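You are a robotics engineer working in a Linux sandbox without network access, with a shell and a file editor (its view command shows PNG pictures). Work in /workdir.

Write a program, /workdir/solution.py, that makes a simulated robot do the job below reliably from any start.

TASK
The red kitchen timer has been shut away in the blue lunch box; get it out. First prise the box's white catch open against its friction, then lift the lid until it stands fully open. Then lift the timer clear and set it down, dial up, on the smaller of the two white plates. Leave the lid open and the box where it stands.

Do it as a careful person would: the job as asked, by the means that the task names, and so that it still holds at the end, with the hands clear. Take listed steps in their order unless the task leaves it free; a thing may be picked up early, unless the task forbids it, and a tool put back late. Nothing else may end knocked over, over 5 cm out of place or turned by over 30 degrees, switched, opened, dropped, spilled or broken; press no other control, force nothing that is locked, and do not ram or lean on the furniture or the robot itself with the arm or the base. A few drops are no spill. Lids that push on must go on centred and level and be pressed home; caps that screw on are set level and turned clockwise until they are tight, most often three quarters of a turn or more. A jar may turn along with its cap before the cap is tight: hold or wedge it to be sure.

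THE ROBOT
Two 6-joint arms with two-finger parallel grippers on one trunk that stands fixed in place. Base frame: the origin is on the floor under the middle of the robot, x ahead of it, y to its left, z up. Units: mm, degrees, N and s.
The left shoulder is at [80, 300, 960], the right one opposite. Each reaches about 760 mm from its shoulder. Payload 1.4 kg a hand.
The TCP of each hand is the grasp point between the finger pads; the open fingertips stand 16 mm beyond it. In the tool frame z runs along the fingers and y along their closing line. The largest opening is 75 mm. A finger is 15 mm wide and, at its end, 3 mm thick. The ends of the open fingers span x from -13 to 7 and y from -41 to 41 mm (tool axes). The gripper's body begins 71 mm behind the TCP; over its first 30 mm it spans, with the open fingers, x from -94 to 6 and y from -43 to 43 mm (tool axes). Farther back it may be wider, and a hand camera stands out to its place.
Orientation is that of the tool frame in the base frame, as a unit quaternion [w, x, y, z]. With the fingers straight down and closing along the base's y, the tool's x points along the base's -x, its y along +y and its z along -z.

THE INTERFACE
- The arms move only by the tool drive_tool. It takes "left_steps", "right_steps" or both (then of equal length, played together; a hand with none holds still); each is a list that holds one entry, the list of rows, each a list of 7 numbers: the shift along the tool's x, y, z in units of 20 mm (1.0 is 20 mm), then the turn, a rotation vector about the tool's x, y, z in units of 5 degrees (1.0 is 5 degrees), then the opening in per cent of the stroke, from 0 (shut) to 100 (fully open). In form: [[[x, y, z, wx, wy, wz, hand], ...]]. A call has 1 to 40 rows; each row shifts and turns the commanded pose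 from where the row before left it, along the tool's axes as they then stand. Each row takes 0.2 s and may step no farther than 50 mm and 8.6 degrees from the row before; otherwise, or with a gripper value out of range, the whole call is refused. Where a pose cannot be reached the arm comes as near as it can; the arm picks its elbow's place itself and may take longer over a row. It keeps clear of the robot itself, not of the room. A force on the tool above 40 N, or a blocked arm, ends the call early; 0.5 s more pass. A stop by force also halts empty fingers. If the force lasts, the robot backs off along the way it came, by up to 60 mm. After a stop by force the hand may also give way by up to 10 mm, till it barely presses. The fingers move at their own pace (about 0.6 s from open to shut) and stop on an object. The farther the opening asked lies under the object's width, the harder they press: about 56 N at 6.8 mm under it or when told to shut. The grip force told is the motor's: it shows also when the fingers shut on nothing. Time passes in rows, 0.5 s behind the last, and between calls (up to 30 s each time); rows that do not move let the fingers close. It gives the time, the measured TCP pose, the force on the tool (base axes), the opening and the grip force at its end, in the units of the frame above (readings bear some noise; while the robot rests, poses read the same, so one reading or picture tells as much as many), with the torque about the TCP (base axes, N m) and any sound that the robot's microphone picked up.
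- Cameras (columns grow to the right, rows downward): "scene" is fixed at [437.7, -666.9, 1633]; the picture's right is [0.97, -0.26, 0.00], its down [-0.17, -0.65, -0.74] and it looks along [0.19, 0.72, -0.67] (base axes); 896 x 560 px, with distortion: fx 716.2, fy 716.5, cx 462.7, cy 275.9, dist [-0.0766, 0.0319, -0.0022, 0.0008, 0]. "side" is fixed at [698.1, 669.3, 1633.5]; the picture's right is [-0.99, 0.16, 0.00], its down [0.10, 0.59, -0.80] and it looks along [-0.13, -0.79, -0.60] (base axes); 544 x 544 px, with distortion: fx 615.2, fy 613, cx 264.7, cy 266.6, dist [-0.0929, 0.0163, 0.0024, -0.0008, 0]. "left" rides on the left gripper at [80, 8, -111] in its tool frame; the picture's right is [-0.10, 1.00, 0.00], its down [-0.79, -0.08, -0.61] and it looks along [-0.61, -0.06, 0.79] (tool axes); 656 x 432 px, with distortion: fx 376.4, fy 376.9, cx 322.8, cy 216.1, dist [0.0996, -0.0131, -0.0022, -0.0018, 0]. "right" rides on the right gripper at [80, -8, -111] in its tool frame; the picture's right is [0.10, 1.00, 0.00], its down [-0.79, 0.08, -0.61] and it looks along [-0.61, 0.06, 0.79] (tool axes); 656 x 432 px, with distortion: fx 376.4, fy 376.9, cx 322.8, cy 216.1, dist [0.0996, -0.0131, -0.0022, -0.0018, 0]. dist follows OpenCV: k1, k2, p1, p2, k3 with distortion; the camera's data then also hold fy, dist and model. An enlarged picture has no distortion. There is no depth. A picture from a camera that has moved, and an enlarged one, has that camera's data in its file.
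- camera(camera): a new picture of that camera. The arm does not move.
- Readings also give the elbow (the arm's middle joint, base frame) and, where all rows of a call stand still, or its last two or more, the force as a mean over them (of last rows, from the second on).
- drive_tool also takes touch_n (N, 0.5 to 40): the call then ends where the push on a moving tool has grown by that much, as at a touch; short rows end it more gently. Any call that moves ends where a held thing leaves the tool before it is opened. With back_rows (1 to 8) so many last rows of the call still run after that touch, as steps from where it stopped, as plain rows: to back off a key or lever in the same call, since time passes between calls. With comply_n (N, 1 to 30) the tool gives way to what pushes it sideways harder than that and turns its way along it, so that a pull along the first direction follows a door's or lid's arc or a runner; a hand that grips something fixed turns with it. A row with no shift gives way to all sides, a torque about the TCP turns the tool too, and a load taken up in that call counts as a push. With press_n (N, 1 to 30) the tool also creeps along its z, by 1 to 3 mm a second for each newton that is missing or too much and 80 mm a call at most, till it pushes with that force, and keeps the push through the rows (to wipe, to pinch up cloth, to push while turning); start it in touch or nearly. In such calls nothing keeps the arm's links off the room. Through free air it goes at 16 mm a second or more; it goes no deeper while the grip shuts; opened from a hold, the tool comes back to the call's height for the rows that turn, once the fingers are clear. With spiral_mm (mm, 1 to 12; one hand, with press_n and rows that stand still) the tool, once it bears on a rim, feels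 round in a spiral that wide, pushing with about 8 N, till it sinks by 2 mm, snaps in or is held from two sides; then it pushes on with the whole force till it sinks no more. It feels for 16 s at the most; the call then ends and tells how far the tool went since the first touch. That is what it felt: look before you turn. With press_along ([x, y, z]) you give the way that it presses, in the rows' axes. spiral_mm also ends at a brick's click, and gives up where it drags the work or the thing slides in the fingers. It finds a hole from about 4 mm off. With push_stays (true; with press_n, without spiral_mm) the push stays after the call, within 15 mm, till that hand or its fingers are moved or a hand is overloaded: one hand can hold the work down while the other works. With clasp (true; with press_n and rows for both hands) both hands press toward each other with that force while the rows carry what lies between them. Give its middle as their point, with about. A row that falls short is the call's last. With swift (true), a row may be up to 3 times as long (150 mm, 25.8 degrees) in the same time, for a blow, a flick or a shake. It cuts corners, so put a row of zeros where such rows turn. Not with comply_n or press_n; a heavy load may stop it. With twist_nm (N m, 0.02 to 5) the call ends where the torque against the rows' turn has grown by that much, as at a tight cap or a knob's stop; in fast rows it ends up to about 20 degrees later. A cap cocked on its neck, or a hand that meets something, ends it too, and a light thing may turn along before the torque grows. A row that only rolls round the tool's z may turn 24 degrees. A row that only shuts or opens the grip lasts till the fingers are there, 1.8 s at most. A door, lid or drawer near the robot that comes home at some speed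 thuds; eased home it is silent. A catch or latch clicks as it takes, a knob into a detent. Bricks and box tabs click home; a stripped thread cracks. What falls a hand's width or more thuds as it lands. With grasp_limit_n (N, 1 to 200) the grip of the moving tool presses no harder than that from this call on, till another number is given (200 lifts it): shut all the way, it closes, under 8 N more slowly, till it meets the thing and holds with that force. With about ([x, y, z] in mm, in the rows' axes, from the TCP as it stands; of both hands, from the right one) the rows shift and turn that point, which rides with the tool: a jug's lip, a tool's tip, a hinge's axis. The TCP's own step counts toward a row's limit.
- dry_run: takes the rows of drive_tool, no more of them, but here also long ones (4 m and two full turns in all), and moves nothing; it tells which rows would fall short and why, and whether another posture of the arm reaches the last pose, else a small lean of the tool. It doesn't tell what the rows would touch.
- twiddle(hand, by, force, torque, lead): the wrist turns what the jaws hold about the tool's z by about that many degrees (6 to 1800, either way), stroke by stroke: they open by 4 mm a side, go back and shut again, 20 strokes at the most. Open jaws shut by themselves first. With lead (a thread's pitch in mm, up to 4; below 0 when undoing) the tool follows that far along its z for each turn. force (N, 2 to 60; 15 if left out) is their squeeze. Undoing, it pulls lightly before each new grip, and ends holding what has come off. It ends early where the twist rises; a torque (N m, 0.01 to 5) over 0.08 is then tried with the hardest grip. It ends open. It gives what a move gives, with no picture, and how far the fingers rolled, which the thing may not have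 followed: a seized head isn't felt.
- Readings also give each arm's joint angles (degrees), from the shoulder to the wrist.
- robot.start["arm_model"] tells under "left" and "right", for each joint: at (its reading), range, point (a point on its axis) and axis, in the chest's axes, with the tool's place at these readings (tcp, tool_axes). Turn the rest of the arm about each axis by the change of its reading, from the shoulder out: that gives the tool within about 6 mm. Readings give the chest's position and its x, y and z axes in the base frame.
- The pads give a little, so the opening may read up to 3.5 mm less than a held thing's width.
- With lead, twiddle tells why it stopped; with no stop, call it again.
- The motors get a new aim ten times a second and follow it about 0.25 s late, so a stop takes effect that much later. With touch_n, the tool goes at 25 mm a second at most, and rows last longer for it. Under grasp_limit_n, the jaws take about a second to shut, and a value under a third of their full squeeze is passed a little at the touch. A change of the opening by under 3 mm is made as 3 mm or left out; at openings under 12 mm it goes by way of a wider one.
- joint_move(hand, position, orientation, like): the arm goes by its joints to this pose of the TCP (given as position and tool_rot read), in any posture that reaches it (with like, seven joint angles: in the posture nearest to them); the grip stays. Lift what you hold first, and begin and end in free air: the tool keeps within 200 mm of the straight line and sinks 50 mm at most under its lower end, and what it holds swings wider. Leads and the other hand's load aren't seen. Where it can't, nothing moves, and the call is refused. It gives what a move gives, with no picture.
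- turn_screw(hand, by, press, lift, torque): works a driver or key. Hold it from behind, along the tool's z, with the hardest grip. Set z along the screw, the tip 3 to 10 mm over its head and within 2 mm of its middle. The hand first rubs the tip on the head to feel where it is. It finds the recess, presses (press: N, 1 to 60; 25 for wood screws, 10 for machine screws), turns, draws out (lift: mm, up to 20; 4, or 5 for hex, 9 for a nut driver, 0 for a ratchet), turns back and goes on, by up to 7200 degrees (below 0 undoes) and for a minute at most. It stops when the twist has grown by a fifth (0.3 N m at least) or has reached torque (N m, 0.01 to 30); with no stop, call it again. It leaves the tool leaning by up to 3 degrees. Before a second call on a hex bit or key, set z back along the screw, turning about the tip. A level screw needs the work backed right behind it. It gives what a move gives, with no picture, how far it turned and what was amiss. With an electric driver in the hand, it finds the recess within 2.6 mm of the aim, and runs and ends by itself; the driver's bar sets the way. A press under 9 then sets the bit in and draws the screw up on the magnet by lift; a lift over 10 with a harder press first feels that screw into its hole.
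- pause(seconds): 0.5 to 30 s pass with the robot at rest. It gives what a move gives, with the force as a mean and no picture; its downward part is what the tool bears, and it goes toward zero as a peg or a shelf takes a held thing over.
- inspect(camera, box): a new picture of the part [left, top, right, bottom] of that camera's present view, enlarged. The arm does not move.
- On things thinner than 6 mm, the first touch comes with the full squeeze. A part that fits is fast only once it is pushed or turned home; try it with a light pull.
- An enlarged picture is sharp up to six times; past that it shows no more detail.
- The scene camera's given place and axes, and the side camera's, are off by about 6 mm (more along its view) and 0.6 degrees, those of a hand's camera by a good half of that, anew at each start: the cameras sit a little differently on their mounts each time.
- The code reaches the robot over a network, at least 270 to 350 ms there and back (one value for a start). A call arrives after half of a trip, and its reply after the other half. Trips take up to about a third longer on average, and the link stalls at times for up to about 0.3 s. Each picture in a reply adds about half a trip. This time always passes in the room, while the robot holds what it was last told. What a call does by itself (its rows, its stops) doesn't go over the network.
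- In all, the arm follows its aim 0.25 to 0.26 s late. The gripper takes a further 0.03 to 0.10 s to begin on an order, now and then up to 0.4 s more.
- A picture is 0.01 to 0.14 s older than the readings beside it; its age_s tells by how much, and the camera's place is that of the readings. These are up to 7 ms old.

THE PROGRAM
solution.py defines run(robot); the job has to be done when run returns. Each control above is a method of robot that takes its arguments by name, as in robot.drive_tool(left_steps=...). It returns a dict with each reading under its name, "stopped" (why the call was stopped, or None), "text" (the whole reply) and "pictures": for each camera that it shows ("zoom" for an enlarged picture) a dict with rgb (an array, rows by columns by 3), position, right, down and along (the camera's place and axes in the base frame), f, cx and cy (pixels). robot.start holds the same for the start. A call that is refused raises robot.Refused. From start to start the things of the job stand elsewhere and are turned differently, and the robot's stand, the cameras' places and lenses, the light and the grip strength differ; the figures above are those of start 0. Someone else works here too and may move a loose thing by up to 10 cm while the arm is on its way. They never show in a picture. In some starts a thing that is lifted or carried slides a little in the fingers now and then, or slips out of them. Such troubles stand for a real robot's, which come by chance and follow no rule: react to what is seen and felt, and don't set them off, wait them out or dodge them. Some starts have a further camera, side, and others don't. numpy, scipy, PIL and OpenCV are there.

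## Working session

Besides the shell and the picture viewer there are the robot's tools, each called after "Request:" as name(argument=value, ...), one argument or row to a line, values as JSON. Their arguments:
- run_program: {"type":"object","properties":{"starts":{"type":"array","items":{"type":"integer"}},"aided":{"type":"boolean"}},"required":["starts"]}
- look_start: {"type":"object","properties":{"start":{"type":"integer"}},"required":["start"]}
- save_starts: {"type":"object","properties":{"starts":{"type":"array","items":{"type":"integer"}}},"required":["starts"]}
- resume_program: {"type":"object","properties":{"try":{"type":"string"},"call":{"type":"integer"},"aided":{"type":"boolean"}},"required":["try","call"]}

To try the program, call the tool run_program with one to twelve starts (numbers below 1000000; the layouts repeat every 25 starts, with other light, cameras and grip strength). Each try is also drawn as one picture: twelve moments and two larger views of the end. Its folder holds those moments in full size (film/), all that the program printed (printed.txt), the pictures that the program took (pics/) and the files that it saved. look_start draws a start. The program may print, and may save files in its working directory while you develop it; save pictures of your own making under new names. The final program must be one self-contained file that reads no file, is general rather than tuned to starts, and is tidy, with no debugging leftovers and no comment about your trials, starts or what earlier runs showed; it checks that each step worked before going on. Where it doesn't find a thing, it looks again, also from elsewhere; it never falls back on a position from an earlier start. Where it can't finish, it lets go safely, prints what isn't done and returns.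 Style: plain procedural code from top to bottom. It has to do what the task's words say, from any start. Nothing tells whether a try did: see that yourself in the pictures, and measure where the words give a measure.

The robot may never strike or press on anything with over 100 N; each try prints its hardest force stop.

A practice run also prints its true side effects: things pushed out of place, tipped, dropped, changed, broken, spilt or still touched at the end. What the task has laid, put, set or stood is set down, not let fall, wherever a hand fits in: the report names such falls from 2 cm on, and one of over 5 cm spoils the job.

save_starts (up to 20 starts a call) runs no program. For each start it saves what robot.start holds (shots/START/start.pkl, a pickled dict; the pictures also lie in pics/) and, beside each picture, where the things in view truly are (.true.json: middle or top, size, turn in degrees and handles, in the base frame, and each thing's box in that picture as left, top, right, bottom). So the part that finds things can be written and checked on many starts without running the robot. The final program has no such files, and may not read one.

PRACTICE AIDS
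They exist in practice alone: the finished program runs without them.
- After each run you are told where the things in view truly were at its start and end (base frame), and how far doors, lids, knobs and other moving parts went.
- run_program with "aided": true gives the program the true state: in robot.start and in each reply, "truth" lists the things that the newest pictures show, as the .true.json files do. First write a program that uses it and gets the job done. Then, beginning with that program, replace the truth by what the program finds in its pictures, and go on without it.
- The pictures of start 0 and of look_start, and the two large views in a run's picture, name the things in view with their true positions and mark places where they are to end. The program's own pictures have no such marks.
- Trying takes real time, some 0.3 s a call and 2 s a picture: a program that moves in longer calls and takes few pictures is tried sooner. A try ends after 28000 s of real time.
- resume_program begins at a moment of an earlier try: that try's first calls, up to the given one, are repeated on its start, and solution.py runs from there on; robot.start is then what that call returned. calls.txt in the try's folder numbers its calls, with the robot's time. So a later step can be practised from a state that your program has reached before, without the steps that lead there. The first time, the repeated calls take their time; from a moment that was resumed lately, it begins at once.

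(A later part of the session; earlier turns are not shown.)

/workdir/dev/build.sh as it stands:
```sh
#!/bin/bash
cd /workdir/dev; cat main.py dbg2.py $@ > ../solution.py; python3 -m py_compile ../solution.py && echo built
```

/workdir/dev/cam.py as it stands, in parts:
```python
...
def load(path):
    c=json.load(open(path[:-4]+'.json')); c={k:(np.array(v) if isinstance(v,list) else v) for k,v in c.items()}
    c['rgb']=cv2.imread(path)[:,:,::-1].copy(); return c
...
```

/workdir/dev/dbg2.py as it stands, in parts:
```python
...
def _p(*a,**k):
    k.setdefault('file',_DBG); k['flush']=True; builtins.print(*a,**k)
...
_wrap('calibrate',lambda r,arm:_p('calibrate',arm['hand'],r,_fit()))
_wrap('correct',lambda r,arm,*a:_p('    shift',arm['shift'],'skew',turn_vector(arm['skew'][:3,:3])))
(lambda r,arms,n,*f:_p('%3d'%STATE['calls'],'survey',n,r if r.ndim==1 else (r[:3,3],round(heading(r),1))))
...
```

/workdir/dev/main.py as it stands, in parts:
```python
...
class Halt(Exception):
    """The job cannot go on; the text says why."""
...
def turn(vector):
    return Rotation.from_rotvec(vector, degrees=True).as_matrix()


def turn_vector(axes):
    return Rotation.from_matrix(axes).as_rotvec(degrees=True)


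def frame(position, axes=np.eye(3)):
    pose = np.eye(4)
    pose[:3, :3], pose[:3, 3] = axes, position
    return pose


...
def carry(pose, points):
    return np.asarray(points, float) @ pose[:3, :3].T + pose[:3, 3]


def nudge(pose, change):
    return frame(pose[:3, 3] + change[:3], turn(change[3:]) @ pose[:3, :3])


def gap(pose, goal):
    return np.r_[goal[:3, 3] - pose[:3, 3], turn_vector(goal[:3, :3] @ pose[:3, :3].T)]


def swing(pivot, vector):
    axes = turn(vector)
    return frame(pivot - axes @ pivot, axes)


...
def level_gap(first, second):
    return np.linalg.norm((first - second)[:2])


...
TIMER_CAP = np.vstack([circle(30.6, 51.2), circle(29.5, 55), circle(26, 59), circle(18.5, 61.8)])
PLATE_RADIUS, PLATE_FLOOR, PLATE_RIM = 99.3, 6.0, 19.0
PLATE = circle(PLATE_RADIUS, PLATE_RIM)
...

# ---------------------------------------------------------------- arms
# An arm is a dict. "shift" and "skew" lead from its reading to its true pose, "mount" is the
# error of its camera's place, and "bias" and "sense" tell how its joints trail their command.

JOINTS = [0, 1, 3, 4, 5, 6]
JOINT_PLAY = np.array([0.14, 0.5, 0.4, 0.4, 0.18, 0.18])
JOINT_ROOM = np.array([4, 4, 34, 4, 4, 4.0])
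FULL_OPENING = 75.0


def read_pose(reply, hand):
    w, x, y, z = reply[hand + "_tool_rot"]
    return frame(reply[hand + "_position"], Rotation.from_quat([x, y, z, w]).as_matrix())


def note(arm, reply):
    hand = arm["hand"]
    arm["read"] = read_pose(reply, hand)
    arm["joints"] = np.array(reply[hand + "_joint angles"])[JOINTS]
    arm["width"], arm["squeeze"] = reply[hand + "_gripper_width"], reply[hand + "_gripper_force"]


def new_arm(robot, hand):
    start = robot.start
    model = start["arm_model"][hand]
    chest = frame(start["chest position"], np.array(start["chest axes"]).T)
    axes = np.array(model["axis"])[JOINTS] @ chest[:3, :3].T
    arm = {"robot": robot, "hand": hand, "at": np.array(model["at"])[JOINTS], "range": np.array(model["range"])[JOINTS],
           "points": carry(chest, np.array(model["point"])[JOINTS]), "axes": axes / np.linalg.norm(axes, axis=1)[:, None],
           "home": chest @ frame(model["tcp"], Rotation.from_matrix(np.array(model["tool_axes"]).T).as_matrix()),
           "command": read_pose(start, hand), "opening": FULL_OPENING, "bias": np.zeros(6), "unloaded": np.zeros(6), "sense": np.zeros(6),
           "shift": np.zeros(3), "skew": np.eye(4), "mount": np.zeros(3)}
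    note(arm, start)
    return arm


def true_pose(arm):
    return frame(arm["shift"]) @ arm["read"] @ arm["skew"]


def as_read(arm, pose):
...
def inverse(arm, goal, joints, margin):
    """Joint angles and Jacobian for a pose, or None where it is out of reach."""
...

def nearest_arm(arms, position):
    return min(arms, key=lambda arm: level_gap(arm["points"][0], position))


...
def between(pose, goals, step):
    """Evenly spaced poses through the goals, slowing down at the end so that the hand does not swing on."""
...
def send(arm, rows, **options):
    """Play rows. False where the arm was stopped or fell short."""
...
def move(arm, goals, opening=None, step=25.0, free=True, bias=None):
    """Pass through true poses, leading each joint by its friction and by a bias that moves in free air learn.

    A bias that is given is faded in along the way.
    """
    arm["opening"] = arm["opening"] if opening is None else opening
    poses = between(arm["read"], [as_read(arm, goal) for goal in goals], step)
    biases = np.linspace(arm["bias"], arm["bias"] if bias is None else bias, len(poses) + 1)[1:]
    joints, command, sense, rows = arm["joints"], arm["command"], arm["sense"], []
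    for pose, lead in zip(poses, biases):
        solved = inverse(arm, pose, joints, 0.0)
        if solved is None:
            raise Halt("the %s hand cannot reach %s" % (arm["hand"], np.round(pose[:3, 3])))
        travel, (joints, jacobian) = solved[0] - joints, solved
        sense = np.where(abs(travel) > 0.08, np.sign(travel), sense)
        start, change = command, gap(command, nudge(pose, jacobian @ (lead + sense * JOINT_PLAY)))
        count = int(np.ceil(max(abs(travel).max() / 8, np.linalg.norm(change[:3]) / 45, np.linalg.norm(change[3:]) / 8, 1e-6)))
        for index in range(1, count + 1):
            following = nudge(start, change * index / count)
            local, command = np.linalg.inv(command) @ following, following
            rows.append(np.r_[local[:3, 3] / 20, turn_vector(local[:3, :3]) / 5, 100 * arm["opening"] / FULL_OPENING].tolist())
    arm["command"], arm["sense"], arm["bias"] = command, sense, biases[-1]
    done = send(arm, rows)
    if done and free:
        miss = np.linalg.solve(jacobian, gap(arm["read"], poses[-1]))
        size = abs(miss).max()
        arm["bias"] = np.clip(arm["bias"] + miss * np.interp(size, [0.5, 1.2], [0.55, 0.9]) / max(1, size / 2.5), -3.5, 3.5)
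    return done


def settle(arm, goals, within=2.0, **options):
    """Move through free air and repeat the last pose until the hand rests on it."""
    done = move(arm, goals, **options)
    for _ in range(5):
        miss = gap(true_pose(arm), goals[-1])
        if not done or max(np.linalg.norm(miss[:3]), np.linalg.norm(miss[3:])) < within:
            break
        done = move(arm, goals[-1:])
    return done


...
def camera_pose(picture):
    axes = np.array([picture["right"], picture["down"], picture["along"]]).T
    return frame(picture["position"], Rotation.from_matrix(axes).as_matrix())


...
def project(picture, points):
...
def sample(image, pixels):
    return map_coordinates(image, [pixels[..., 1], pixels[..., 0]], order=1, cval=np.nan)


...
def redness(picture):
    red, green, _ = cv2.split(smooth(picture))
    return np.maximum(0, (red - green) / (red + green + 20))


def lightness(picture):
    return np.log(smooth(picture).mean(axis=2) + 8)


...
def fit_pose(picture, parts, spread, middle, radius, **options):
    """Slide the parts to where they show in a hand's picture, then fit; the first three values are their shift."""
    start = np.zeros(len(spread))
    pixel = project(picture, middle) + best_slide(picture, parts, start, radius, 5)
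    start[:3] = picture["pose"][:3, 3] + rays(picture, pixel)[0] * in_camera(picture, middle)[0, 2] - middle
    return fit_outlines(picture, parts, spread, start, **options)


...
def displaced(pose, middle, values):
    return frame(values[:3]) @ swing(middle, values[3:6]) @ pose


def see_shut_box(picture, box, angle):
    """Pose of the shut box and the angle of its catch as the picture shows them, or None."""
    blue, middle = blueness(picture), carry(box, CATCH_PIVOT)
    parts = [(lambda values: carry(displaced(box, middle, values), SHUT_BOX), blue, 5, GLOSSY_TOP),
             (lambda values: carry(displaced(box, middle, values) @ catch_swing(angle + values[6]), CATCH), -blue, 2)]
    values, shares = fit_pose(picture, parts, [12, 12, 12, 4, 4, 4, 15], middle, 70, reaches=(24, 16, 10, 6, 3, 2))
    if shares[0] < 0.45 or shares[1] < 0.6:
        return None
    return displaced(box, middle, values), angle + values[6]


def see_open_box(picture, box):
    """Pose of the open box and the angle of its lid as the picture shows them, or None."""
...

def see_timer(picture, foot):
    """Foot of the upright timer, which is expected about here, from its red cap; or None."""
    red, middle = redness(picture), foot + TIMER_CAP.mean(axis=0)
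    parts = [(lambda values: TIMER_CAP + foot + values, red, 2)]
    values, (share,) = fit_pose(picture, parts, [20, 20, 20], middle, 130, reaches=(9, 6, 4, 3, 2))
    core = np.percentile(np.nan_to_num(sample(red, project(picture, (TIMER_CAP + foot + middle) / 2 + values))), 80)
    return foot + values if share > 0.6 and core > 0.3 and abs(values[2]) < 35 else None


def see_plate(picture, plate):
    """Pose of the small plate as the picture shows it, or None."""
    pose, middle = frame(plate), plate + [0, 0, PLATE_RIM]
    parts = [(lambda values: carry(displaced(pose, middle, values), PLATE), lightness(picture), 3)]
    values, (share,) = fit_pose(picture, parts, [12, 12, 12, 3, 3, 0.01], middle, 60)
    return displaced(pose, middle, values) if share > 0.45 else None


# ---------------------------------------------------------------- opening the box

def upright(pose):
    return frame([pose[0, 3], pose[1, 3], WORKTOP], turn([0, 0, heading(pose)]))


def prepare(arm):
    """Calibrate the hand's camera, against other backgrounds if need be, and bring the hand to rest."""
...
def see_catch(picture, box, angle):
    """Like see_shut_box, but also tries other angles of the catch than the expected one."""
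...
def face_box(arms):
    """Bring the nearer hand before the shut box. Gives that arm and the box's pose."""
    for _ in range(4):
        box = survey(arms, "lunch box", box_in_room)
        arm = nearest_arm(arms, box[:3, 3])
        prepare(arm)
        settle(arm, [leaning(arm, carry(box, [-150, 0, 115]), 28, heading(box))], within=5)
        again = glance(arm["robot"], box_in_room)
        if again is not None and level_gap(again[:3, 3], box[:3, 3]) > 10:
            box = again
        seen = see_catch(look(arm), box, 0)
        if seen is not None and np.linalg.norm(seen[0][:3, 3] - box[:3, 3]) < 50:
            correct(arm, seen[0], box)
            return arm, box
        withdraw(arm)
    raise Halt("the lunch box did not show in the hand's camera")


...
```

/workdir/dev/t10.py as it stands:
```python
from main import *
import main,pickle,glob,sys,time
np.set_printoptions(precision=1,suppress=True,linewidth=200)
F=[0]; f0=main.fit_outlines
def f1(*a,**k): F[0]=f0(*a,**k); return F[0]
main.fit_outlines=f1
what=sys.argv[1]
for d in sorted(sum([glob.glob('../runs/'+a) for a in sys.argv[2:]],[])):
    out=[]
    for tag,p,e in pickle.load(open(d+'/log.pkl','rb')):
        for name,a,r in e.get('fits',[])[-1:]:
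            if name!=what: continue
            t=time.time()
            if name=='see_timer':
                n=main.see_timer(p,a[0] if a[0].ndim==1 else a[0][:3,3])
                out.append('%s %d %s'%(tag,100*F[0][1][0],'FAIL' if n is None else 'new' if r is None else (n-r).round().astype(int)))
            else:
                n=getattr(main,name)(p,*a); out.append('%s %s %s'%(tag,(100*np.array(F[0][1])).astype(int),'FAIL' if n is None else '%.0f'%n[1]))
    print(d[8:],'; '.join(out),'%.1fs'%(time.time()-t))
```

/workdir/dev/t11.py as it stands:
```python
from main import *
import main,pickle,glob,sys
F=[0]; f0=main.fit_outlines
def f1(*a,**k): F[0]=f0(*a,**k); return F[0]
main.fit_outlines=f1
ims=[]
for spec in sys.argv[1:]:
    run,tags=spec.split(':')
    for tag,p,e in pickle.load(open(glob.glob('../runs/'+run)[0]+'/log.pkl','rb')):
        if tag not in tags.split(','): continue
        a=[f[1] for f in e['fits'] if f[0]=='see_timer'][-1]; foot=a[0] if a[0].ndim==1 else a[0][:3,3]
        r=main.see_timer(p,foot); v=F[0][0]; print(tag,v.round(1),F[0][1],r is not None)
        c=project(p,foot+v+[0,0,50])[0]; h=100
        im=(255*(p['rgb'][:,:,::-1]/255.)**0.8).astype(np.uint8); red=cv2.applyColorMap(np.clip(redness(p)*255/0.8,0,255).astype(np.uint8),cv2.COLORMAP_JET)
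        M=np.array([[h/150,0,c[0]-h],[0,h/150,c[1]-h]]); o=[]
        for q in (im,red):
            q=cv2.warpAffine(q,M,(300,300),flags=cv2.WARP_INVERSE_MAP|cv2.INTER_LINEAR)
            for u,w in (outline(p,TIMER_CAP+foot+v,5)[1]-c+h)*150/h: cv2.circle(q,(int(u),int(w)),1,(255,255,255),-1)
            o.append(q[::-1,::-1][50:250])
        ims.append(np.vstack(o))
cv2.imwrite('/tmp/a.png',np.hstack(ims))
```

```bash
cd /workdir/dev; python3 t11.py 015_start12:r46,r50,r71 015_start3:r50,r51,r52,r53,r54,r55 015_start9:r47,r48,r49,r50,r51; grep -h see_timer ../runs/015_start{3,7,9,10,11}/dbg.txt | cut -c1-60 | paste - - 
```

```text
r46 [  2.5 -19.1   4.3] [np.float64(0.6326530612244898)] True
r50 [ 2.3  1.8 -2.4] [np.float64(0.524822695035461)] False
r71 [0.7 0.3 0.8] [np.float64(0.4794520547945205)] False
r50 [-0.3  1.9  1. ] [np.float64(0.7662337662337663)] True
r49 [ 2.2  0.7 -1.5] [np.float64(0.9328859060402684)] True
 46 see_timer ok [  5.6 -10.8   0.2] [88] [ 677.6 -180.1  90	 50 see_timer ok [-0.3  1.9  1. ] [76] [ 677.3 -178.2  905.2
 74 see_timer ok [ 3.4  0.2 -1.2] [100] [652.6  72.3 904.8] 	 47 see_timer ok [-7.8 -4.1 -0.3] [100] [ 684.4 -123.5  903.
 51 see_timer ok [0.8 1.1 0.2] [97] [ 685.2 -122.4  903.9] 	 62 see_timer ok [-0.3  2.6 -0.8] [100] [ 684.1 -120.9  902.
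 65 see_timer ok [0.5 1.4 0.9] [93] [ 684.6 -119.6  903.9] 	 97 see_timer ok [ 1.   7.3 -5.7] [100] [624.2  49.1 894.3] 
109 see_timer ok [12.5 -0.4  4.5] [96] [636.7  48.6 898.8] 	113 see_timer ok [-0.1  2.1  1.4] [90] [636.6  50.8 900.3] 
139 see_timer ok [ 4.1 -5.5 -4.2] [100] [720.6 165.7 901.8] 	 45 see_timer ok [-6.2 -1.8  3.1] [100] [ 662.7 -156.2  907.
 49 see_timer ok [ 2.2  0.7 -1.5] [93] [ 664.9 -155.5  905.6	 71 see_timer ok [ 1.5  8.4 -0.4] [100] [623.3 107.6 905.6] 
 42 see_timer ok [-1.8 -4.  -0.4] [100] [ 669.  -132.8  903.	 45 see_timer ok [ 1.7  0.9 -0.5] [98] [ 670.7 -131.9  903.1
 68 see_timer ok [ 6.   3.8 -1.2] [100] [603.3 116.9 904.8] 	 51 see_timer ok [ 1.3 -6.9  3.9] [84] [ 681.3 -130.   907.9
 54 see_timer ok [-0.7 -0.8 -0.3] [79] [ 680.6 -130.7  907.6	 77 see_timer ok [ 4.6  6.3 -0.5] [95] [619.6 124.5 905.5] 
```

View /tmp/a.png

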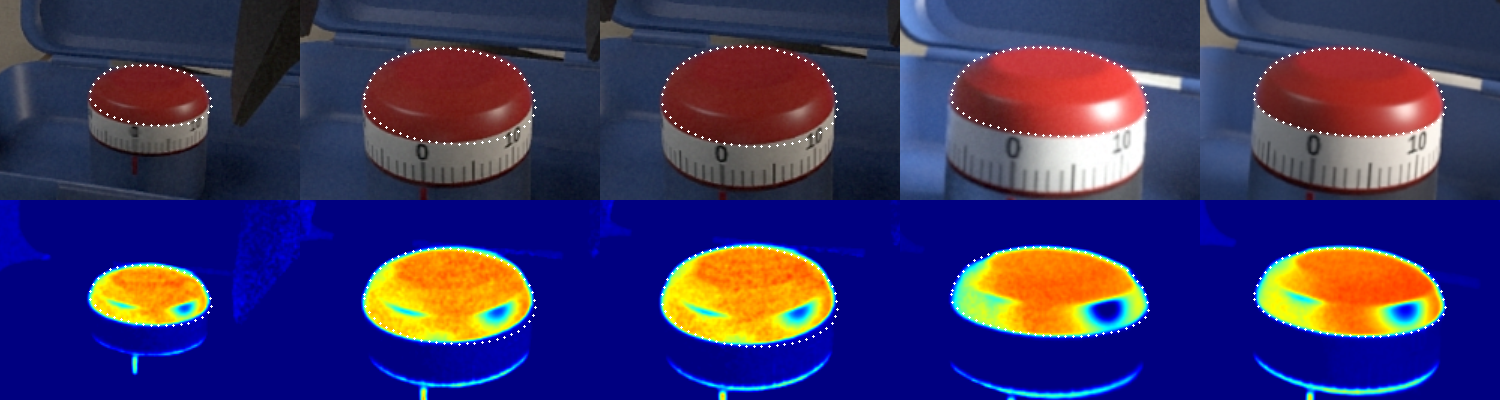

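```bash
cd /workdir/dev; grep -E "see_shut|shift|glance box" ../runs/015_start12/dbg.txt | cut -c1-150 | head -14; sed -n 1,8p ../runs/015_start12/moves.txt | cut -c1-170;  sed -n 21,26p ../runs/015_start12/moves.txt | cut -c1-170; python3 ov.py '015_start12:r9,r10,r11,r12,r13,r14,r42,r46'
```

```text
  2 glance box_in_room scene [ 636.4 -167.7  900. ] [ -0.4 -12.9   0.9] [62]
  7 glance box_in_room scene [ 635.9 -169.6  900. ] [ 0.3 13.5  0.9] [28]
  9 see_shut_box ok [-6.  13.6 35.5  2.7 -7.3 -2.1  6.1] [ 80 100] 6 c=0 l=-0 box=[620, -170, 921, -90] pl=[566, 95, 910, 175]
    shift [ 43.5  -4.7 -18.6] skew [ 1.2  7.3 -3. ]
 13 see_shut_box ok [-4.2  1.8  1.9  0.3 -3.3 -1.5 -2.4] [94 98] -2 c=0 l=-0 box=[620, -170, 921, -90] tim=[620, -170, 921, -90] pl=[566, 95, 910, 175
    shift [ 58.4  -3.5 -11.4] skew [ 1.5 10.6 -3.2]
 24 see_shut_box ok [ 1.3  0.6 -1.3  0.7  1.2 -0.2  4.5] [ 93 100] 41 c=38 l=-0 box=[621, -168, 921, -90] tim=[621, -168, 921, -90] pl=[566, 95, 910, 
    shift [ 52.9  -0.1 -13.9] skew [ 1.9  9.4 -3.7]
 34 see_shut_box ok [ 3.1  0.5 -0.4 -0.  -0.7  1.1 -0.5] [95 99] 70 c=69 l=-0 box=[625, -166, 921, -89] tim=[624, -166, 921, -89] pl=[566, 95, 910, 17
    shift [ 55.8  -0.1 -11.4] skew [ 2.  10.  -3.7]
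  5 r goal [ 398.9 -298.9  997.1] p15 y-0 miss [-1.2  0.1 -2.5 -0.1  0.7  0.1] bias [-0.  -0.2 -0.  -0.2 -0.1  0. ] q [ 0.3 10.7 88.7 66.2 90.1  0.2] F [-0.2, 0.3, -1.7] 
  6 r goal [ 486.4 -170.  1015. ] p28 y1 miss [ 2.2  1.6  2.7  0.6 -0.8  0.1] bias [-0.  -0.  -0.   0.3  0.1 -0. ] q [18.4 23.7 69.  59.5 97.8 15.7] F [-5.0, -2.7, -2.8] 
 10 r goal [ 524.4 -169.4  952. ] p42 y1 miss [-0.5 -2.5 -2.3 -0.3  0.7 -0. ] bias [ 0.2 -0.3  0.1 -0.1  0.3  0.1] q [ 20.9  11.3 101.4  20.2 104.1  16.4] F [4.3, 1.3, 0.
 11 r goal [ 524.4 -169.4  952. ] p42 y1 miss [-0.1 -1.6 -0.9 -0.1  0.  -0.1] bias [ 0.3 -0.2 -0.  -0.   0.3  0.2] q [ 21.1  10.9 101.9  19.4 104.2  16.4] F [5.3, 1.3, 0.
 14 r goal [ 539.  -166.6  950.3] p41 y-1 miss [-0.8  0.3  3.2  0.  -0.4  0.1] bias [ 0.2  0.1 -0.1 -0.   0.2  0.3] q [ 21.6  11.7 101.7  16.5 106.1  17.2] F [-6.4, -3.4,
 15 r goal [ 539.  -166.6  950.3] p41 y-1 miss [-0.2  0.2  2.4  0.3 -0.4 -0.3] bias [ 0.2  0.3 -0.1  0.   0.2  0.1] q [ 21.4  11.8 101.7  16.3 106.   17.6] F [-4.1, -2.9,
 16 r goal [ 539.  -166.6  950.3] p41 y-1 miss [ 0.8 -0.2  0.6  0.1 -0.1  0. ] bias [ 0.2  0.3 -0.1  0.   0.2  0.1] q [ 21.3  12.2 101.6  16.3 105.8  17.2] F [-3.3, -1.6,
 17 r goal [ 547.  -166.7  950.3] p41 y-1 miss [-2.   1.3 -2.3 -0.   0.4 -0. ] bias [ 0.2  0.3 -0.1  0.   0.2  0.1] q [ 21.3  13.8 100.   16.7 105.8  17.2] F [-8.1, -3.0,
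 38 r goal [ 692.2 -164.7 1065.2] p80 y0 miss [ 0.8 -1.6  0.1 -0.1 -0.4 -0.3] bias [-0.2  0.1  0.2 -0.6  0.1 -0.2] q [ 17.9  22.4  91.2 -24.1 106.4   3.6] F [-7.9, -1.5, 
 39 r goal [ 617.9 -165.1 1070. ] p70 y0 miss [ 1.5 -0.2 -3.8 -0.3  0.1 -0.4] bias [-0.2 -0.1  0.1 -0.3 -0.2 -0.1] q [ 20.6  10.1  97.7  -7.3 108.8   7.3] F [3.0, -0.5, -
 40 r goal [ 502.9 -165.7 1030. ] p34 y0 miss [ 1.3 -1.4 -0.4  0.1 -0.2 -0.1] bias [-0.1 -0.1 -0.  -0.  -0.1 -0.1] q [ 21.6  10.7  82.4  44.2 103.2  19.4] F [-3.7, -2.7, 
 44 r goal [ 509.6 -193.5 1029. ] p34 y13 miss [ 0.9  1.3 -3.  -0.   0.  -0.2] bias [-0.2 -0.2 -0.3  0.3 -0.3 -0.2] q [15.9  9.4 85.  41.6 90.3  5.8] F [-3.5, 0.6, -4.7] 
 47 r goal [ 599.4 -190.4 1013.3] p38 y12 miss [ 2.5 -0.   5.9  0.4 -1.   0.3] bias [-0.1 -0.1  0.   0.5 -0.1 -0.1] q [13.1 25.4 67.8 37.6 89.2  4.8] F [-7.3, -1.3, -3.1]
 48 r goal [ 599.4 -190.4 1013.3] p38 y12 miss [-2.6 -0.  -2.4 -0.1  0.7  0.1] bias [-0.1 -0.1 -0.1  0.2 -0.  -0.2] q [13.3 25.7 68.4 38.5 89.6  5. ] F [3.2, 0.9, 2.2] w 
```

View /tmp/a.png

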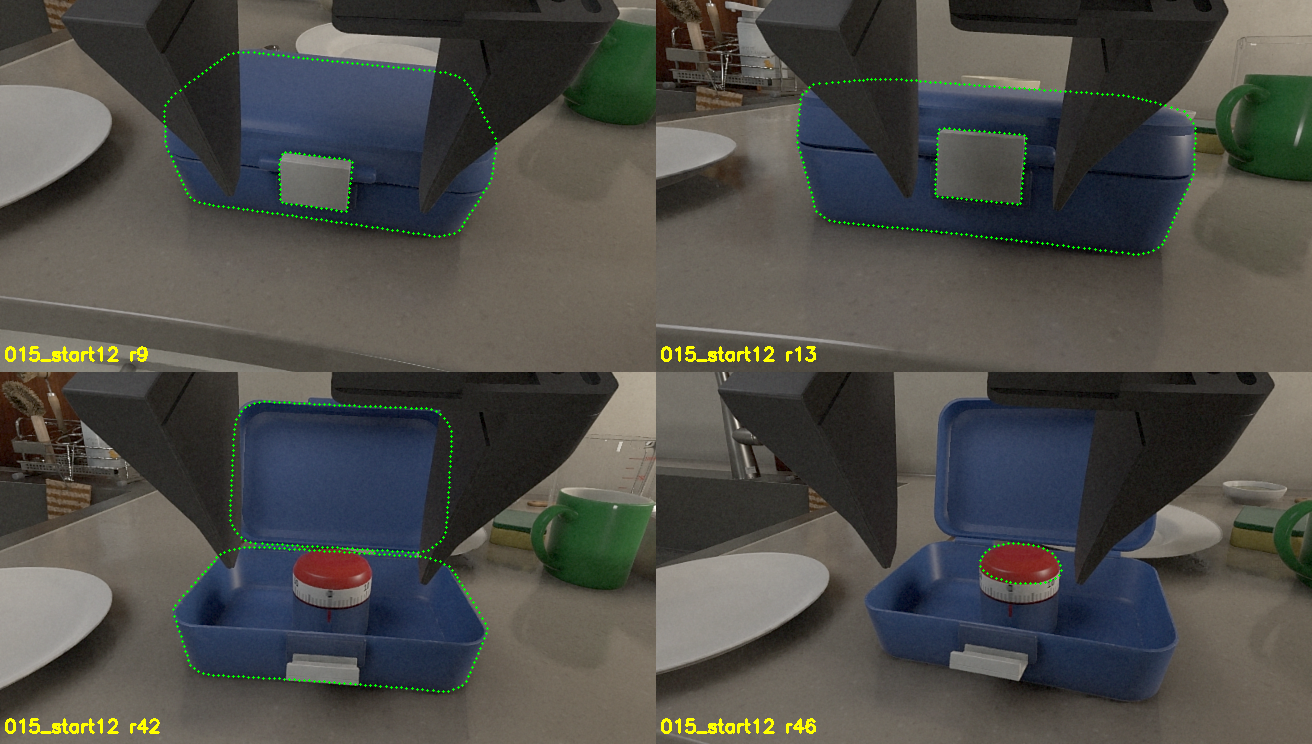

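```bash
cd /workdir/dev; cat > t13.py <<'E'
from main import *
import main,pickle,glob,sys
np.set_printoptions(precision=1,suppress=True,linewidth=200,sign=' ',floatmode='fixed')
class R: pass
r=R(); r.start=pickle.load(open('../shots/0/start.pkl','rb')); arm=new_arm(r,'right')
for d in sorted(sum([glob.glob('../runs/'+a) for a in sys.argv[1:]],[])):
    print(d); L=pickle.load(open(d+'/log.pkl','rb')); box=None
    for tag,p,e in L:
        if tag[0]!='r' or 'fits' not in e: continue
        name,a,res=e['fits'][-1]; T=e['truth']
        tb=frame(np.r_[T['lunch box']['centre'][:2],900],turn([0,0,T['lunch box']['yaw']+90]))
        if name in('see_shut_box','see_open_box'):
            if res is None: continue
            seen=box=res[0]; known=tb
        elif name=='see_plate' or level_gap(np.array(T['kitchen timer']['centre']),tb[:3,3])>60: continue
        else:
            if res is None: res=a[0]
            s=see_open_box(p,frame(res-carry(box,[0,0,4]))@box)
            if s is None: continue
            seen=s[0]; known=tb
        P=known@np.linalg.inv(seen)@e['tcp']
        read=camera_pose(p)@np.linalg.inv(frame(-np.array(MOUNT:=[float(x) for x in open(d+'/dbg.txt').read().split('calibrate right True [')[1].split(']')[0].split()]))@p['mounted'])
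        q=inverse(arm,read,arm['at'],0.)[0]; qt=inverse(arm,P,q,0.)[0]
        print('  %4s %-8s q'%(tag,name[4:12]),q.round().astype(int),'off',qt-q,'tcp err',gap(read,P)[:3])
        if int(tag[1:])>60: break
E
python3 t13.py '015*'
```

```text
../runs/015_start10
    r9 shut_box q [  22   38   47   69  100   19] off [ 0.3 -3.4  7.1 -5.8  0.3 -1.9] tcp err [ 0.2 -0.0 -3.7]
   r12 shut_box q [  23   33   74   36  105   20] off [-0.3  0.4 -0.8  0.4 -0.8 -2.3] tcp err [ 1.9 -1.7  0.4]
   r22 shut_box q [  24   30   79   31  106   20] off [ 0.1 -0.2  0.5 -1.0 -0.5 -2.3] tcp err [ 0.6  1.0  0.4]
   r31 shut_box q [  24   30   80   31  106   20] off [-0.3 -0.0 -0.1 -0.2 -1.2 -2.9] tcp err [ 0.9 -0.8  0.8]
   r38 open_box q [  23   35   49   63  103   21] off [-0.4  0.6 -1.0 -0.0 -1.0 -2.2] tcp err [ 3.2 -1.3  0.5]
   r42 timer    q [ 17  32  55  58  91   4] off [-0.2  1.0 -2.0  0.9 -1.1 -2.1] tcp err [ 2.8  0.7  2.0]
   r45 timer    q [ 16  37  60  33  92   3] off [-2.0  0.9 -2.7  2.4 -5.1 -3.9] tcp err [ 2.6 -8.5  3.6]
../runs/015_start11
    r9 shut_box q [  22   40   44   70  100   19] off [ 0.7 -1.6  4.8 -3.6  2.7 -0.9] tcp err [ 0.9 -2.1 -7.2]
   r14 shut_box q [  23   32   75   34  103   19] off [ 0.2  1.7 -1.7  1.1  1.7 -1.3] tcp err [ 2.9 -2.5 -5.7]
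   r25 shut_box q [  23   29   80   30  104   19] off [ 0.2  1.3 -1.3  1.1  1.2 -1.7] tcp err [ 1.6 -1.9 -4.6]
   r35 shut_box q [  23   28   81   29  103   18] off [ 0.3  2.4 -3.7  3.3  1.3 -1.0] tcp err [ 2.6 -0.3 -3.6]
   r46 open_box q [  22   34   51   60  101   19] off [-0.6  2.4 -3.7  2.6 -0.0 -1.9] tcp err [ 3.9 -5.4 -3.3]
   r51 timer    q [ 16  31  57  56  89   2] off [ 0.5  3.4 -5.3  3.9  1.4 -0.7] tcp err [ 3.0  0.8 -4.0]
   r54 timer    q [ 16  37  59  32  89   2] off [-0.8  2.9 -5.3  4.8 -1.4 -2.0] tcp err [ 2.1 -5.1 -4.4]
../runs/015_start12
    r9 shut_box q [ 18  24  69  59  98  16] off [-1.6  5.6 -3.9  5.7 -0.9 -2.8] tcp err [ -2.9 -13.6 -26.5]
   r13 shut_box q [  21   11  102   19  104   16] off [-3.0  8.9 -8.7 10.0 -3.7 -3.6] tcp err [  7.1 -15.2 -36.6]
   r24 shut_box q [  23    7  107   15  107   18] off [-2.7  8.1 -6.5  7.6 -3.3 -3.5] tcp err [  7.6 -12.7 -38.5]
   r34 shut_box q [  23    7  107   15  107   19] off [-2.7  8.7 -7.9  9.0 -3.5 -3.4] tcp err [  8.5 -12.1 -37.3]
   r42 open_box q [  22   11   82   44  103   19] off [-2.9  8.7 -8.5  9.8 -3.4 -3.5] tcp err [  5.8 -14.7 -32.1]
   r46 timer    q [ 16   9  85  42  90   6] off [-2.2  9.0 -8.6 10.1 -3.4 -2.9] tcp err [  3.5  -9.1 -32.4]
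   r50 timer    q [ 13  26  69  38  90   5] off [ -2.2  12.4 -17.6  16.9  -3.8  -3.0] tcp err [  3.7 -11.6 -32.7]
   r56 timer    q [ 14   9  84  43  90   5] off [-2.0  8.9 -8.3  9.8 -3.1 -2.6] tcp err [  3.5  -8.3 -32.7]
   r60 timer    q [ 13  26  68  38  90   5] off [ -2.2  12.5 -17.8  17.0  -4.0  -3.2] tcp err [  3.6 -11.0 -33.2]
   r66 timer    q [ 14   9  85  42  90   5] off [-2.3  8.8 -8.0  9.5 -3.4 -2.9] tcp err [  3.7  -9.5 -33.3]
../runs/015_start3
    r9 shut_box q [ 17  31  58  64  98  16] off [-0.7  3.2 -3.1  2.9 -0.1  0.5] tcp err [  1.7  -4.7 -12.3]
   r12 shut_box q [  18   24   87   25  102   12] off [-0.9  3.6 -3.6  3.5 -0.6  0.1] tcp err [  3.7  -5.3 -15.3]
   r22 shut_box q [  18   23   89   24  102   13] off [-0.7  4.2 -5.0  4.9 -0.9  0.2] tcp err [  4.3  -2.5 -14.0]
   r34 shut_box q [  18   22   90   23  102   13] off [-1.2  4.6 -6.2  6.4 -1.5 -0.2] tcp err [  4.7  -4.8 -13.0]
   r42 open_box q [  18   26   64   52  100   14] off [-1.4  4.9 -6.5  5.8 -1.7 -0.5] tcp err [  4.0  -6.7 -11.8]
   r46 timer    q [ 13  25  67  50  89   0] off [-0.7  5.1 -6.8  6.1 -1.3 -0.0] tcp err [  2.8  -1.8 -12.2]
   r50 timer    q [11 32 68 25 89 -1] off [ -0.9   6.5 -10.9  10.2  -1.9   0.1] tcp err [  4.4  -2.7 -14.4]
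../runs/015_start7
    r9 shut_box q [  22   40   43   68  101   20] off [ 0.3 -6.0 11.3 -8.4  0.3  1.1] tcp err [-3.0  1.1 -0.7]
   r12 shut_box q [  23   35   70   38  105   17] off [-0.4 -1.6  2.6 -2.5 -1.0  0.9] tcp err [-0.1  0.0  2.6]
   r23 shut_box q [  24   32   76   34  106   17] off [-0.1 -2.2  3.6 -3.4 -0.9  0.6] tcp err [-2.0  1.3  2.9]
   r33 shut_box q [  24   32   76   34  106   17] off [-0.3 -1.9  2.8 -2.5 -1.4  0.5] tcp err [-2.0  1.0  3.3]
   r42 open_box q [  24   40   41   68  104   19] off [-0.5  0.6 -3.0  2.2 -1.1  1.4] tcp err [-0.8 -0.2  7.6]
   r47 timer    q [17 37 48 62 92 -1] off [-1.0 -0.0 -1.8  1.5 -2.6  0.3] tcp err [-1.2 -1.7  8.3]
   r51 timer    q [17 46 43 45 92 -1] off [-2.8 -1.4  1.6 -0.7 -7.0 -2.0] tcp err [  0.1 -10.3   5.6]
   r62 timer    q [ 17  35  51  61  92   0] off [-1.2 -0.5 -1.0  1.0 -2.5  0.4] tcp err [-1.0 -3.6  8.4]
../runs/015_start9
    r9 shut_box q [ 19  33  55  66  99  17] off [ 0.6 -3.1  5.8 -5.3  1.7  3.0] tcp err [ 1.5  2.5 -0.0]
   r12 shut_box q [  17   29   80   33  100   11] off [ 0.7 -0.8  0.8 -1.1  1.5  3.1] tcp err [ 0.3  4.6  4.5]
   r23 shut_box q [  17   27   85   28  100   10] off [ 0.5 -1.1  1.4 -1.8  1.3  2.6] tcp err [ 0.1  3.2  4.7]
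   r32 shut_box q [  17   26   86   28  100    9] off [ 0.7 -0.7  0.4 -0.7  1.5  2.9] tcp err [ 0.2  4.2  5.4]
   r39 open_box q [ 16  30  59  58  98  10] off [-0.3  0.5 -2.9  2.0  0.2  2.3] tcp err [ 1.3 -1.1  9.1]
   r45 timer    q [11 30 60 58 88 -5] off [ 0.1 -0.0 -0.6 -0.3  0.6  2.6] tcp err [ 2.4  1.3  4.1]
   r49 timer    q [11 35 64 32 87 -4] off [-0.7 -0.2 -1.3  1.4 -0.9  2.0] tcp err [-0.6 -3.4  7.4]
```

```bash
cd /workdir/dev; cp main.py main_v2.py; python3 - <<'E'
s=open('main.py').read()
def rep(a,b):
    global s
    assert s.count(a)==1,(s.count(a),a); s=s.replace(a,b)
a=s.index('# ---------------------------------------------------------------- arms'); b=s.index('def nearest_arm(')
s=s[:a]+'''# ---------------------------------------------------------------- arms
# An arm is a dict. "error" is a shift of the whole arm and offsets of its three wrist joints, which lead
# from its reading to its true pose. "mount" is the error of its camera's place, and "bias" and "sense"
# tell how its joints trail their command.

JOINTS = [0, 1, 3, 4, 5, 6]
JOINT_PLAY = np.array([0.14, 0.5, 0.4, 0.4, 0.18, 0.18])
JOINT_ROOM = np.array([4, 4, 34, 4, 4, 4.0])
AS_READ = np.zeros(6)
FULL_OPENING = 75.0


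def forward(arm, joints, error):
    """Tool pose and Jacobian at these joint angles."""
    link, points, axes = frame(error[:3]), [], []
    for point, axis, angle in zip(arm["points"], arm["axes"], joints - arm["at"] + np.r_[0, 0, 0, error[3:]]):
        points.append(carry(link, point))
        axes.append(link[:3, :3] @ axis)
        link = link @ swing(point, axis * angle)
    pose = link @ arm["home"]
    return pose, np.c_[np.radians(np.cross(axes, pose[:3, 3] - np.array(points))), axes].T


def inverse(arm, goal, joints, error, room=0.0):
    """Joint angles for a pose, or None where it is out of reach."""
    weight = np.array([1, 1, 1, 4, 4, 4.0])
    for _ in range(25):
        pose, jacobian = forward(arm, joints, error)
        miss = gap(pose, goal) * weight
        if np.linalg.norm(miss) < 0.05:
            return joints
        slope = jacobian * weight[:, None]
        change = np.linalg.solve(slope.T @ slope + 0.005 * np.eye(6), slope.T @ miss)
        change *= min(1, 20 / abs(change).max())
        joints = np.clip(joints + change, arm["range"][:, 0] + room, arm["range"][:, 1] - room)
    return None


def read_pose(reply, hand):
    w, x, y, z = reply[hand + "_tool_rot"]
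    return frame(reply[hand + "_position"], Rotation.from_quat([x, y, z, w]).as_matrix())


def note(arm, reply):
    hand = arm["hand"]
    arm["read"], told = read_pose(reply, hand), np.array(reply[hand + "_joint angles"])[JOINTS]
    joints = inverse(arm, arm["read"], told, AS_READ, -10)
    arm["joints"] = told if joints is None else joints
    arm["width"], arm["squeeze"] = reply[hand + "_gripper_width"], reply[hand + "_gripper_force"]


def new_arm(robot, hand):
    start = robot.start
    model = start["arm_model"][hand]
    chest = frame(start["chest position"], np.array(start["chest axes"]).T)
    axes = np.array(model["axis"])[JOINTS] @ chest[:3, :3].T
    arm = {"robot": robot, "hand": hand, "at": np.array(model["at"])[JOINTS], "range": np.array(model["range"])[JOINTS],
           "points": carry(chest, np.array(model["point"])[JOINTS]), "axes": axes / np.linalg.norm(axes, axis=1)[:, None],
           "home": chest @ frame(model["tcp"], Rotation.from_matrix(np.array(model["tool_axes"]).T).as_matrix()),
           "command": read_pose(start, hand), "opening": FULL_OPENING, "error": np.zeros(6), "mount": np.zeros(3),
           "bias": np.zeros(6), "unloaded": np.zeros(6), "sense": np.zeros(6)}
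    note(arm, start)
    return arm


def true_pose(arm):
    return forward(arm, arm["joints"], arm["error"])[0]


def correct(arm, seen, known):
    """A thing known to stand at one pose was seen at another: put that down to the arm's error."""
    pose = known @ np.linalg.inv(seen) @ true_pose(arm)
    arm["error"] = least_squares(lambda error: gap(forward(arm, arm["joints"], error)[0], pose), arm["error"]).x


def reaches(arm, pose):
    """Whether the pose lies within reach, with some room at every joint and the elbow still bent."""
    return inverse(arm, pose, arm["at"], arm["error"], JOINT_ROOM) is not None


'''+s[b:]
a=s.index('''    arm["opening"] = arm["opening"] if opening is None'''); b=s.index('def settle(')
s=s[:a]+'''    arm["opening"] = arm["opening"] if opening is None else opening
    poses = between(true_pose(arm), goals, step)
    biases = np.linspace(arm["bias"], arm["bias"] if bias is None else bias, len(poses) + 1)[1:]
    joints, command, sense, rows = arm["joints"], arm["command"], arm["sense"], []
    for pose, lead in zip(poses, biases):
        solved = inverse(arm, pose, joints, arm["error"], -3)
        if solved is None:
            raise Halt("the %s hand cannot reach %s" % (arm["hand"], np.round(pose[:3, 3])))
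        travel, joints = solved - joints, solved
        sense = np.where(abs(travel) > 0.08, np.sign(travel), sense)
        start, change = command, gap(command, forward(arm, joints + lead + sense * JOINT_PLAY, AS_READ)[0])
        count = int(np.ceil(max(abs(travel).max() / 8, np.linalg.norm(change[:3]) / 45, np.linalg.norm(change[3:]) / 8, 1e-6)))
        for index in range(1, count + 1):
            following = nudge(start, change * index / count)
            local, command = np.linalg.inv(command) @ following, following
            rows.append(np.r_[local[:3, 3] / 20, turn_vector(local[:3, :3]) / 5, 100 * arm["opening"] / FULL_OPENING].tolist())
    arm["command"], arm["sense"], arm["bias"] = command, sense, biases[-1]
    done = send(arm, rows)
    if done and free:
        miss = joints - arm["joints"]
        size = abs(miss).max()
        arm["bias"] = np.clip(arm["bias"] + miss * np.interp(size, [0.5, 1.2], [0.55, 0.9]) / max(1, size / 2.5), -3.5, 3.5)
    return done


'''+s[b:]
old=s[s.index('def see_timer(picture, foot):'):s.index('# ---------------------------------------------------------------- opening the box')]
s=s.replace(old,'''def see_timer(picture, foot):
    """Foot of the upright timer, which is expected about here, from its red cap; or None."""
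    red, pose, middle = redness(picture), frame(foot), foot + TIMER_CAP.mean(axis=0)
    parts = [(lambda values: carry(displaced(pose, middle, values), TIMER_CAP), red, 2)]
    values, (share,) = fit_pose(picture, parts, [20, 20, 20, 1, 1, 0.01], middle, 130, reaches=(9, 6, 4, 3, 2))
    core = np.nan_to_num(sample(red, project(picture, (parts[0][0](values) + middle + values[:3]) / 2)))
    if share < 0.55 or np.percentile(core, 80) < 0.3 or abs(values[2]) > 45 or np.linalg.norm(values[3:]) > 15:
        return None
    return foot + values[:3]


def see_plate(picture, plate):
    """Pose of the small plate as the picture shows it, or None."""
    light, middle, fits = lightness(picture), plate + [0, 0, PLATE_RIM], []
    for tilt in (0, -7, 7):
        pose = swing(middle, tilt * picture["pose"][:3, 0]) @ frame(plate)
        parts = [(lambda values: carry(displaced(pose, middle, values), PLATE), light, 3)]
        values, (share,) = fit_pose(picture, parts, [15, 15, 15, 4, 4, 0.01], middle, 100, reaches=(18, 12, 8, 5, 3, 2))
        fits.append((share, displaced(pose, middle, values)))
    share, seen = max(fits, key=lambda fit: fit[0])
    return seen if share > 0.5 and np.linalg.norm(seen[:3, 3] - plate) < 70 else None


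''')
rep("middle, 70, reaches=(24, 16, 10, 6, 3, 2))","middle, 100, reaches=(24, 16, 10, 6, 3, 2))")
rep("np.linalg.norm(seen[0][:3, 3] - box[:3, 3]) < 50","np.linalg.norm(seen[0][:3, 3] - box[:3, 3]) < 70")
open('main.py','w').write(s)
d=open('dbg2.py').read()
d=d.replace("_p('    shift',arm['shift'],'skew',turn_vector(arm['skew'][:3,:3]))","_p('    shift',arm['error'])")
open('dbg2.py','w').write(d)
E
python3 t10.py see_timer '015*' '010_start7' '010_start1' '010_start3'
cat > t14.py <<'E'
from main import *
import main,pickle,glob,sys,time
np.set_printoptions(precision=1,suppress=True,linewidth=200)
rng=np.random.default_rng(0); F=[]; f0=main.fit_outlines
def f1(*a,**k): r=f0(*a,**k); F.append(r[1][0]); return r
main.fit_outlines=f1
what=sys.argv[1]
for d in sorted(sum([glob.glob('../runs/'+a) for a in sys.argv[2:]],[])):
    for tag,p,e in pickle.load(open(d+'/log.pkl','rb')):
        for name,a,r in e.get('fits',[])[-1:]:
            if name!=what or (what=='see_shut_box' and int(tag[1:])>9): continue
            f=(lambda p:main.see_plate(p,a[0])) if what=='see_plate' else (lambda p:(main.see_catch(p,a[0],0) or [None])[0])
            F.clear(); base=f(p); sh=max(F)
            if base is None: print(d[8:],tag,'FAIL',sh); continue
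            known=frame(a[0]) if what=='see_plate' else a[0]
            true=known@np.linalg.inv(base)@p['pose']; tcp=known@np.linalg.inv(base)@e['tcp']; out=[]; t=time.time()
            for k in range(8):
                w=np.array([rng.normal()*2.5,[-11,11,-7,7][k%4],rng.normal()*2.5]); wrist=carry(tcp,[0,0,-200])
                E=frame(np.cross(np.radians(w),[0,0,200])+rng.normal(size=3)*8)@swing(wrist,w)
                q=dict(p); q['pose']=E@true; s=f(q)
                out.append('F' if s is None else '%.0f'%np.linalg.norm(carry(np.linalg.inv(E)@s,[0,0,19])-carry(known,[0,0,19])))
            print(d[8:],tag,'%.2f'%sh,gap(known,base),' '.join(out),'%.1fs'%((time.time()-t)/8))
E
python3 t14.py see_plate '015*' '010*'; python3 t14.py see_shut_box '015*'
```

```text
010_start1 r35 100 [ 1  0 -1]; r40 97 [3 1 0]; r58 100 [1 1 0]; l68 100 [0 0 0]; l71 92 [ 2 -1  0]; l90 100 FAIL 0.1s
010_start3 r41 91 [-4 -1  2]; r45 83 [0 0 0]; r48 93 [7 3 0]; r58 98 [ 1  1 -1]; r63 87 [2 2 0]; r65 94 [8 4 0]; r82 100 [ 6  4 -2] 0.1s
010_start7 r42 100 [ 2  1 -1]; r47 100 [7 2 0]; r50 96 [5 1 0]; r67 99 [ 4  3 -2]; l76 91 [-1  0  1]; l80 70 [-139   66   25]; l84 0 FAIL; l93 97 [ 2 -1 -1]; l98 58 new; l102 99 [0 0 0]; l107 76 FAIL; l116 97 [ 1 -1 -1]; l124 83 FAIL; l133 96 [1 0 0]; l142 76 FAIL; l151 96 [ 1 -1 -1] 0.1s
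015_start10 r42 100 [1 0 0]; r45 98 [1 0 0]; r68 100 [ 1  1 -1] 0.1s
015_start11 r51 97 [ 4  1 -1]; r54 97 [ 5  1 -2]; r77 100 [ 2  2 -1] 0.1s
015_start12 r46 100 [ 2  2 -1]; r50 100 new; r56 100 [0 1 0]; r60 100 new; r66 100 [1 1 0]; r71 100 new; r77 100 [1 1 0]; r82 100 new; r88 100 [ 1  1 -1]; r91 100 new; r97 100 [0 1 0]; r100 100 new; r106 100 [0 1 0]; r110 100 new; r116 100 [0 1 0]; r120 100 new; r126 100 [0 1 0]; r130 100 new 0.1s
015_start3 r46 100 [-1  0  0]; r50 95 [1 0 0]; r74 100 [ 1  1 -1] 0.1s
015_start7 r47 97 [1 0 0]; r51 100 [1 0 0]; r62 100 [1 0 0]; r65 100 [1 1 0]; r97 100 [0 0 0]; l109 98 [1 0 0]; l113 97 [1 0 0]; l139 100 [0 0 0] 0.1s
015_start9 r45 100 [ 2  1 -1]; r49 98 [ 3  1 -1]; r71 100 [1 1 0] 0.1s
010_start1 l65 0.79 [ -1.6   9.2 -16.    1.    3.8   0. ] 0 F F 0 0 0 F 0 0.4s
010_start7 l74 0.88 [-2.6 -6.3  7.2 -1.4 -1.1  0. ] 0 0 0 0 0 F 0 0 0.5s
015_start10 r64 0.86 [-0.4 -2.   1.3  0.3  0.3 -0. ] 0 22 0 0 0 0 0 0 0.4s
015_start11 r74 0.88 [ 6.7 -1.3  4.8  0.1 -0.9 -0.5] 0 F 0 F 0 F 0 0 0.4s
015_start3 r70 0.87 [ 9.3 -4.7  4.2 -0.6 -0.8 -0.5] F 0 F 0 3 F 0 0 0.4s
015_start7 r93 0.83 [ 8.1 -0.1  2.6  1.2  0.3  0. ] 0 F 0 1 0 F 1 1 0.4s
015_start7 l105 0.92 [-14.8  -4.9   7.2  -1.5  -1.1   0. ] 0 F 0 0 0 0 0 0 0.5s
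015_start7 l135 0.77 [ 1.3  2.3  0.8 -0.1 -0.2 -0. ] 0 0 0 0 F 0 0 0 0.5s
015_start9 r67 0.89 [ 7.1 -3.8  4.4  1.3 -0.3 -0. ] 0 25 0 0 0 26 0 0 0.4s
015_start10 r9 0.91 [-2.9  3.5 -1.5  0.4  2.1 -2.3] 0 0 0 0 0 0 0 0 0.2s
015_start11 r9 0.87 [-7.3  8.8  4.2  2.5  1.3 -0.9] 0 0 0 0 0 0 0 0 0.2s
015_start12 r9 0.81 [-2.7 12.  44.8  2.7 -7.3 -2.1] 0 0 0 0 0 0 0 0 0.2s
015_start3 r9 0.79 [10.3  8.2 20.6  0.6 -3.   1.5] 0 0 0 0 0 0 0 0 0.2s
015_start7 r9 0.95 [-16.5  -0.5  -6.3  -1.5   3.    0.6] 0 0 0 0 0 0 0 0 0.2s
015_start9 r9 0.97 [ -1.7 -11.3  -7.8  -0.9   3.    2.9] 0 0 0 0 0 0 0 0 0.2s
```

```bash
cd /workdir/dev; python3 - <<'E'
s=open('main.py').read()
old=s[s.index('def see_timer(picture, foot):'):s.index('def see_plate(')]
s=s.replace(old,'''def see_timer(picture, foot):
    """Foot of the upright timer, which is expected about here, from its red cap; or None."""
    red, cap = redness(picture), TIMER_CAP + foot
    values, (share,) = fit_pose(picture, [(lambda values: cap + values, red, 2)], [20, 20, 20], cap.mean(axis=0), 130, reaches=(9, 6, 4, 3, 2))
    core = np.nan_to_num(sample(red, project(picture, (cap + cap.mean(axis=0)) / 2 + values)))
    return foot + values if share > 0.45 and np.percentile(core, 80) > 0.3 and abs(values[2]) < 45 else None


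''')
s=s.replace("[15, 15, 15, 4, 4, 0.01], middle, 100,","[15, 15, 15, 4, 4, 0.01], middle, 150,").replace("np.linalg.norm(seen[:3, 3] - plate) < 70","np.linalg.norm(seen[:3, 3] - plate) < 80")
s=s.replace("middle, 100, reaches=(24,","middle, 120, reaches=(24,")
open('main.py','w').write(s)
E
python3 t14.py see_plate '015*' '010*'; ./build.sh
```

```text
010_start1 l65 0.79 [ -1.6   9.2 -16.    1.    3.8   0. ] F F F 0 F 0 F 0 0.7s
010_start7 l74 0.88 [-2.6 -6.3  7.2 -1.4 -1.1  0. ] 0 0 0 0 29 F 0 0 0.8s
015_start10 r64 0.86 [-0.4 -2.   1.3  0.3  0.3 -0. ] 0 22 0 0 F 0 0 0 0.7s
015_start11 r74 0.88 [ 6.7 -1.3  4.8  0.1 -0.9 -0.5] 0 F 0 F F F 0 0 0.7s
015_start3 r70 0.87 [ 9.3 -4.7  4.2 -0.6 -0.8 -0.5] F 0 F 0 3 F 0 0 0.8s
015_start7 r93 FAIL 0.5328947368421053
015_start7 l105 0.92 [-14.8  -4.9   7.2  -1.5  -1.1   0. ] 0 0 0 0 0 0 0 21 0.7s
015_start7 l135 0.77 [ 1.3  2.3  0.8 -0.1 -0.2 -0. ] F 56 0 0 0 0 F 0 0.7s
015_start9 r67 0.89 [ 7.1 -3.8  4.4  1.3 -0.3 -0. ] 0 0 0 0 0 0 0 0 0.7s
built
```

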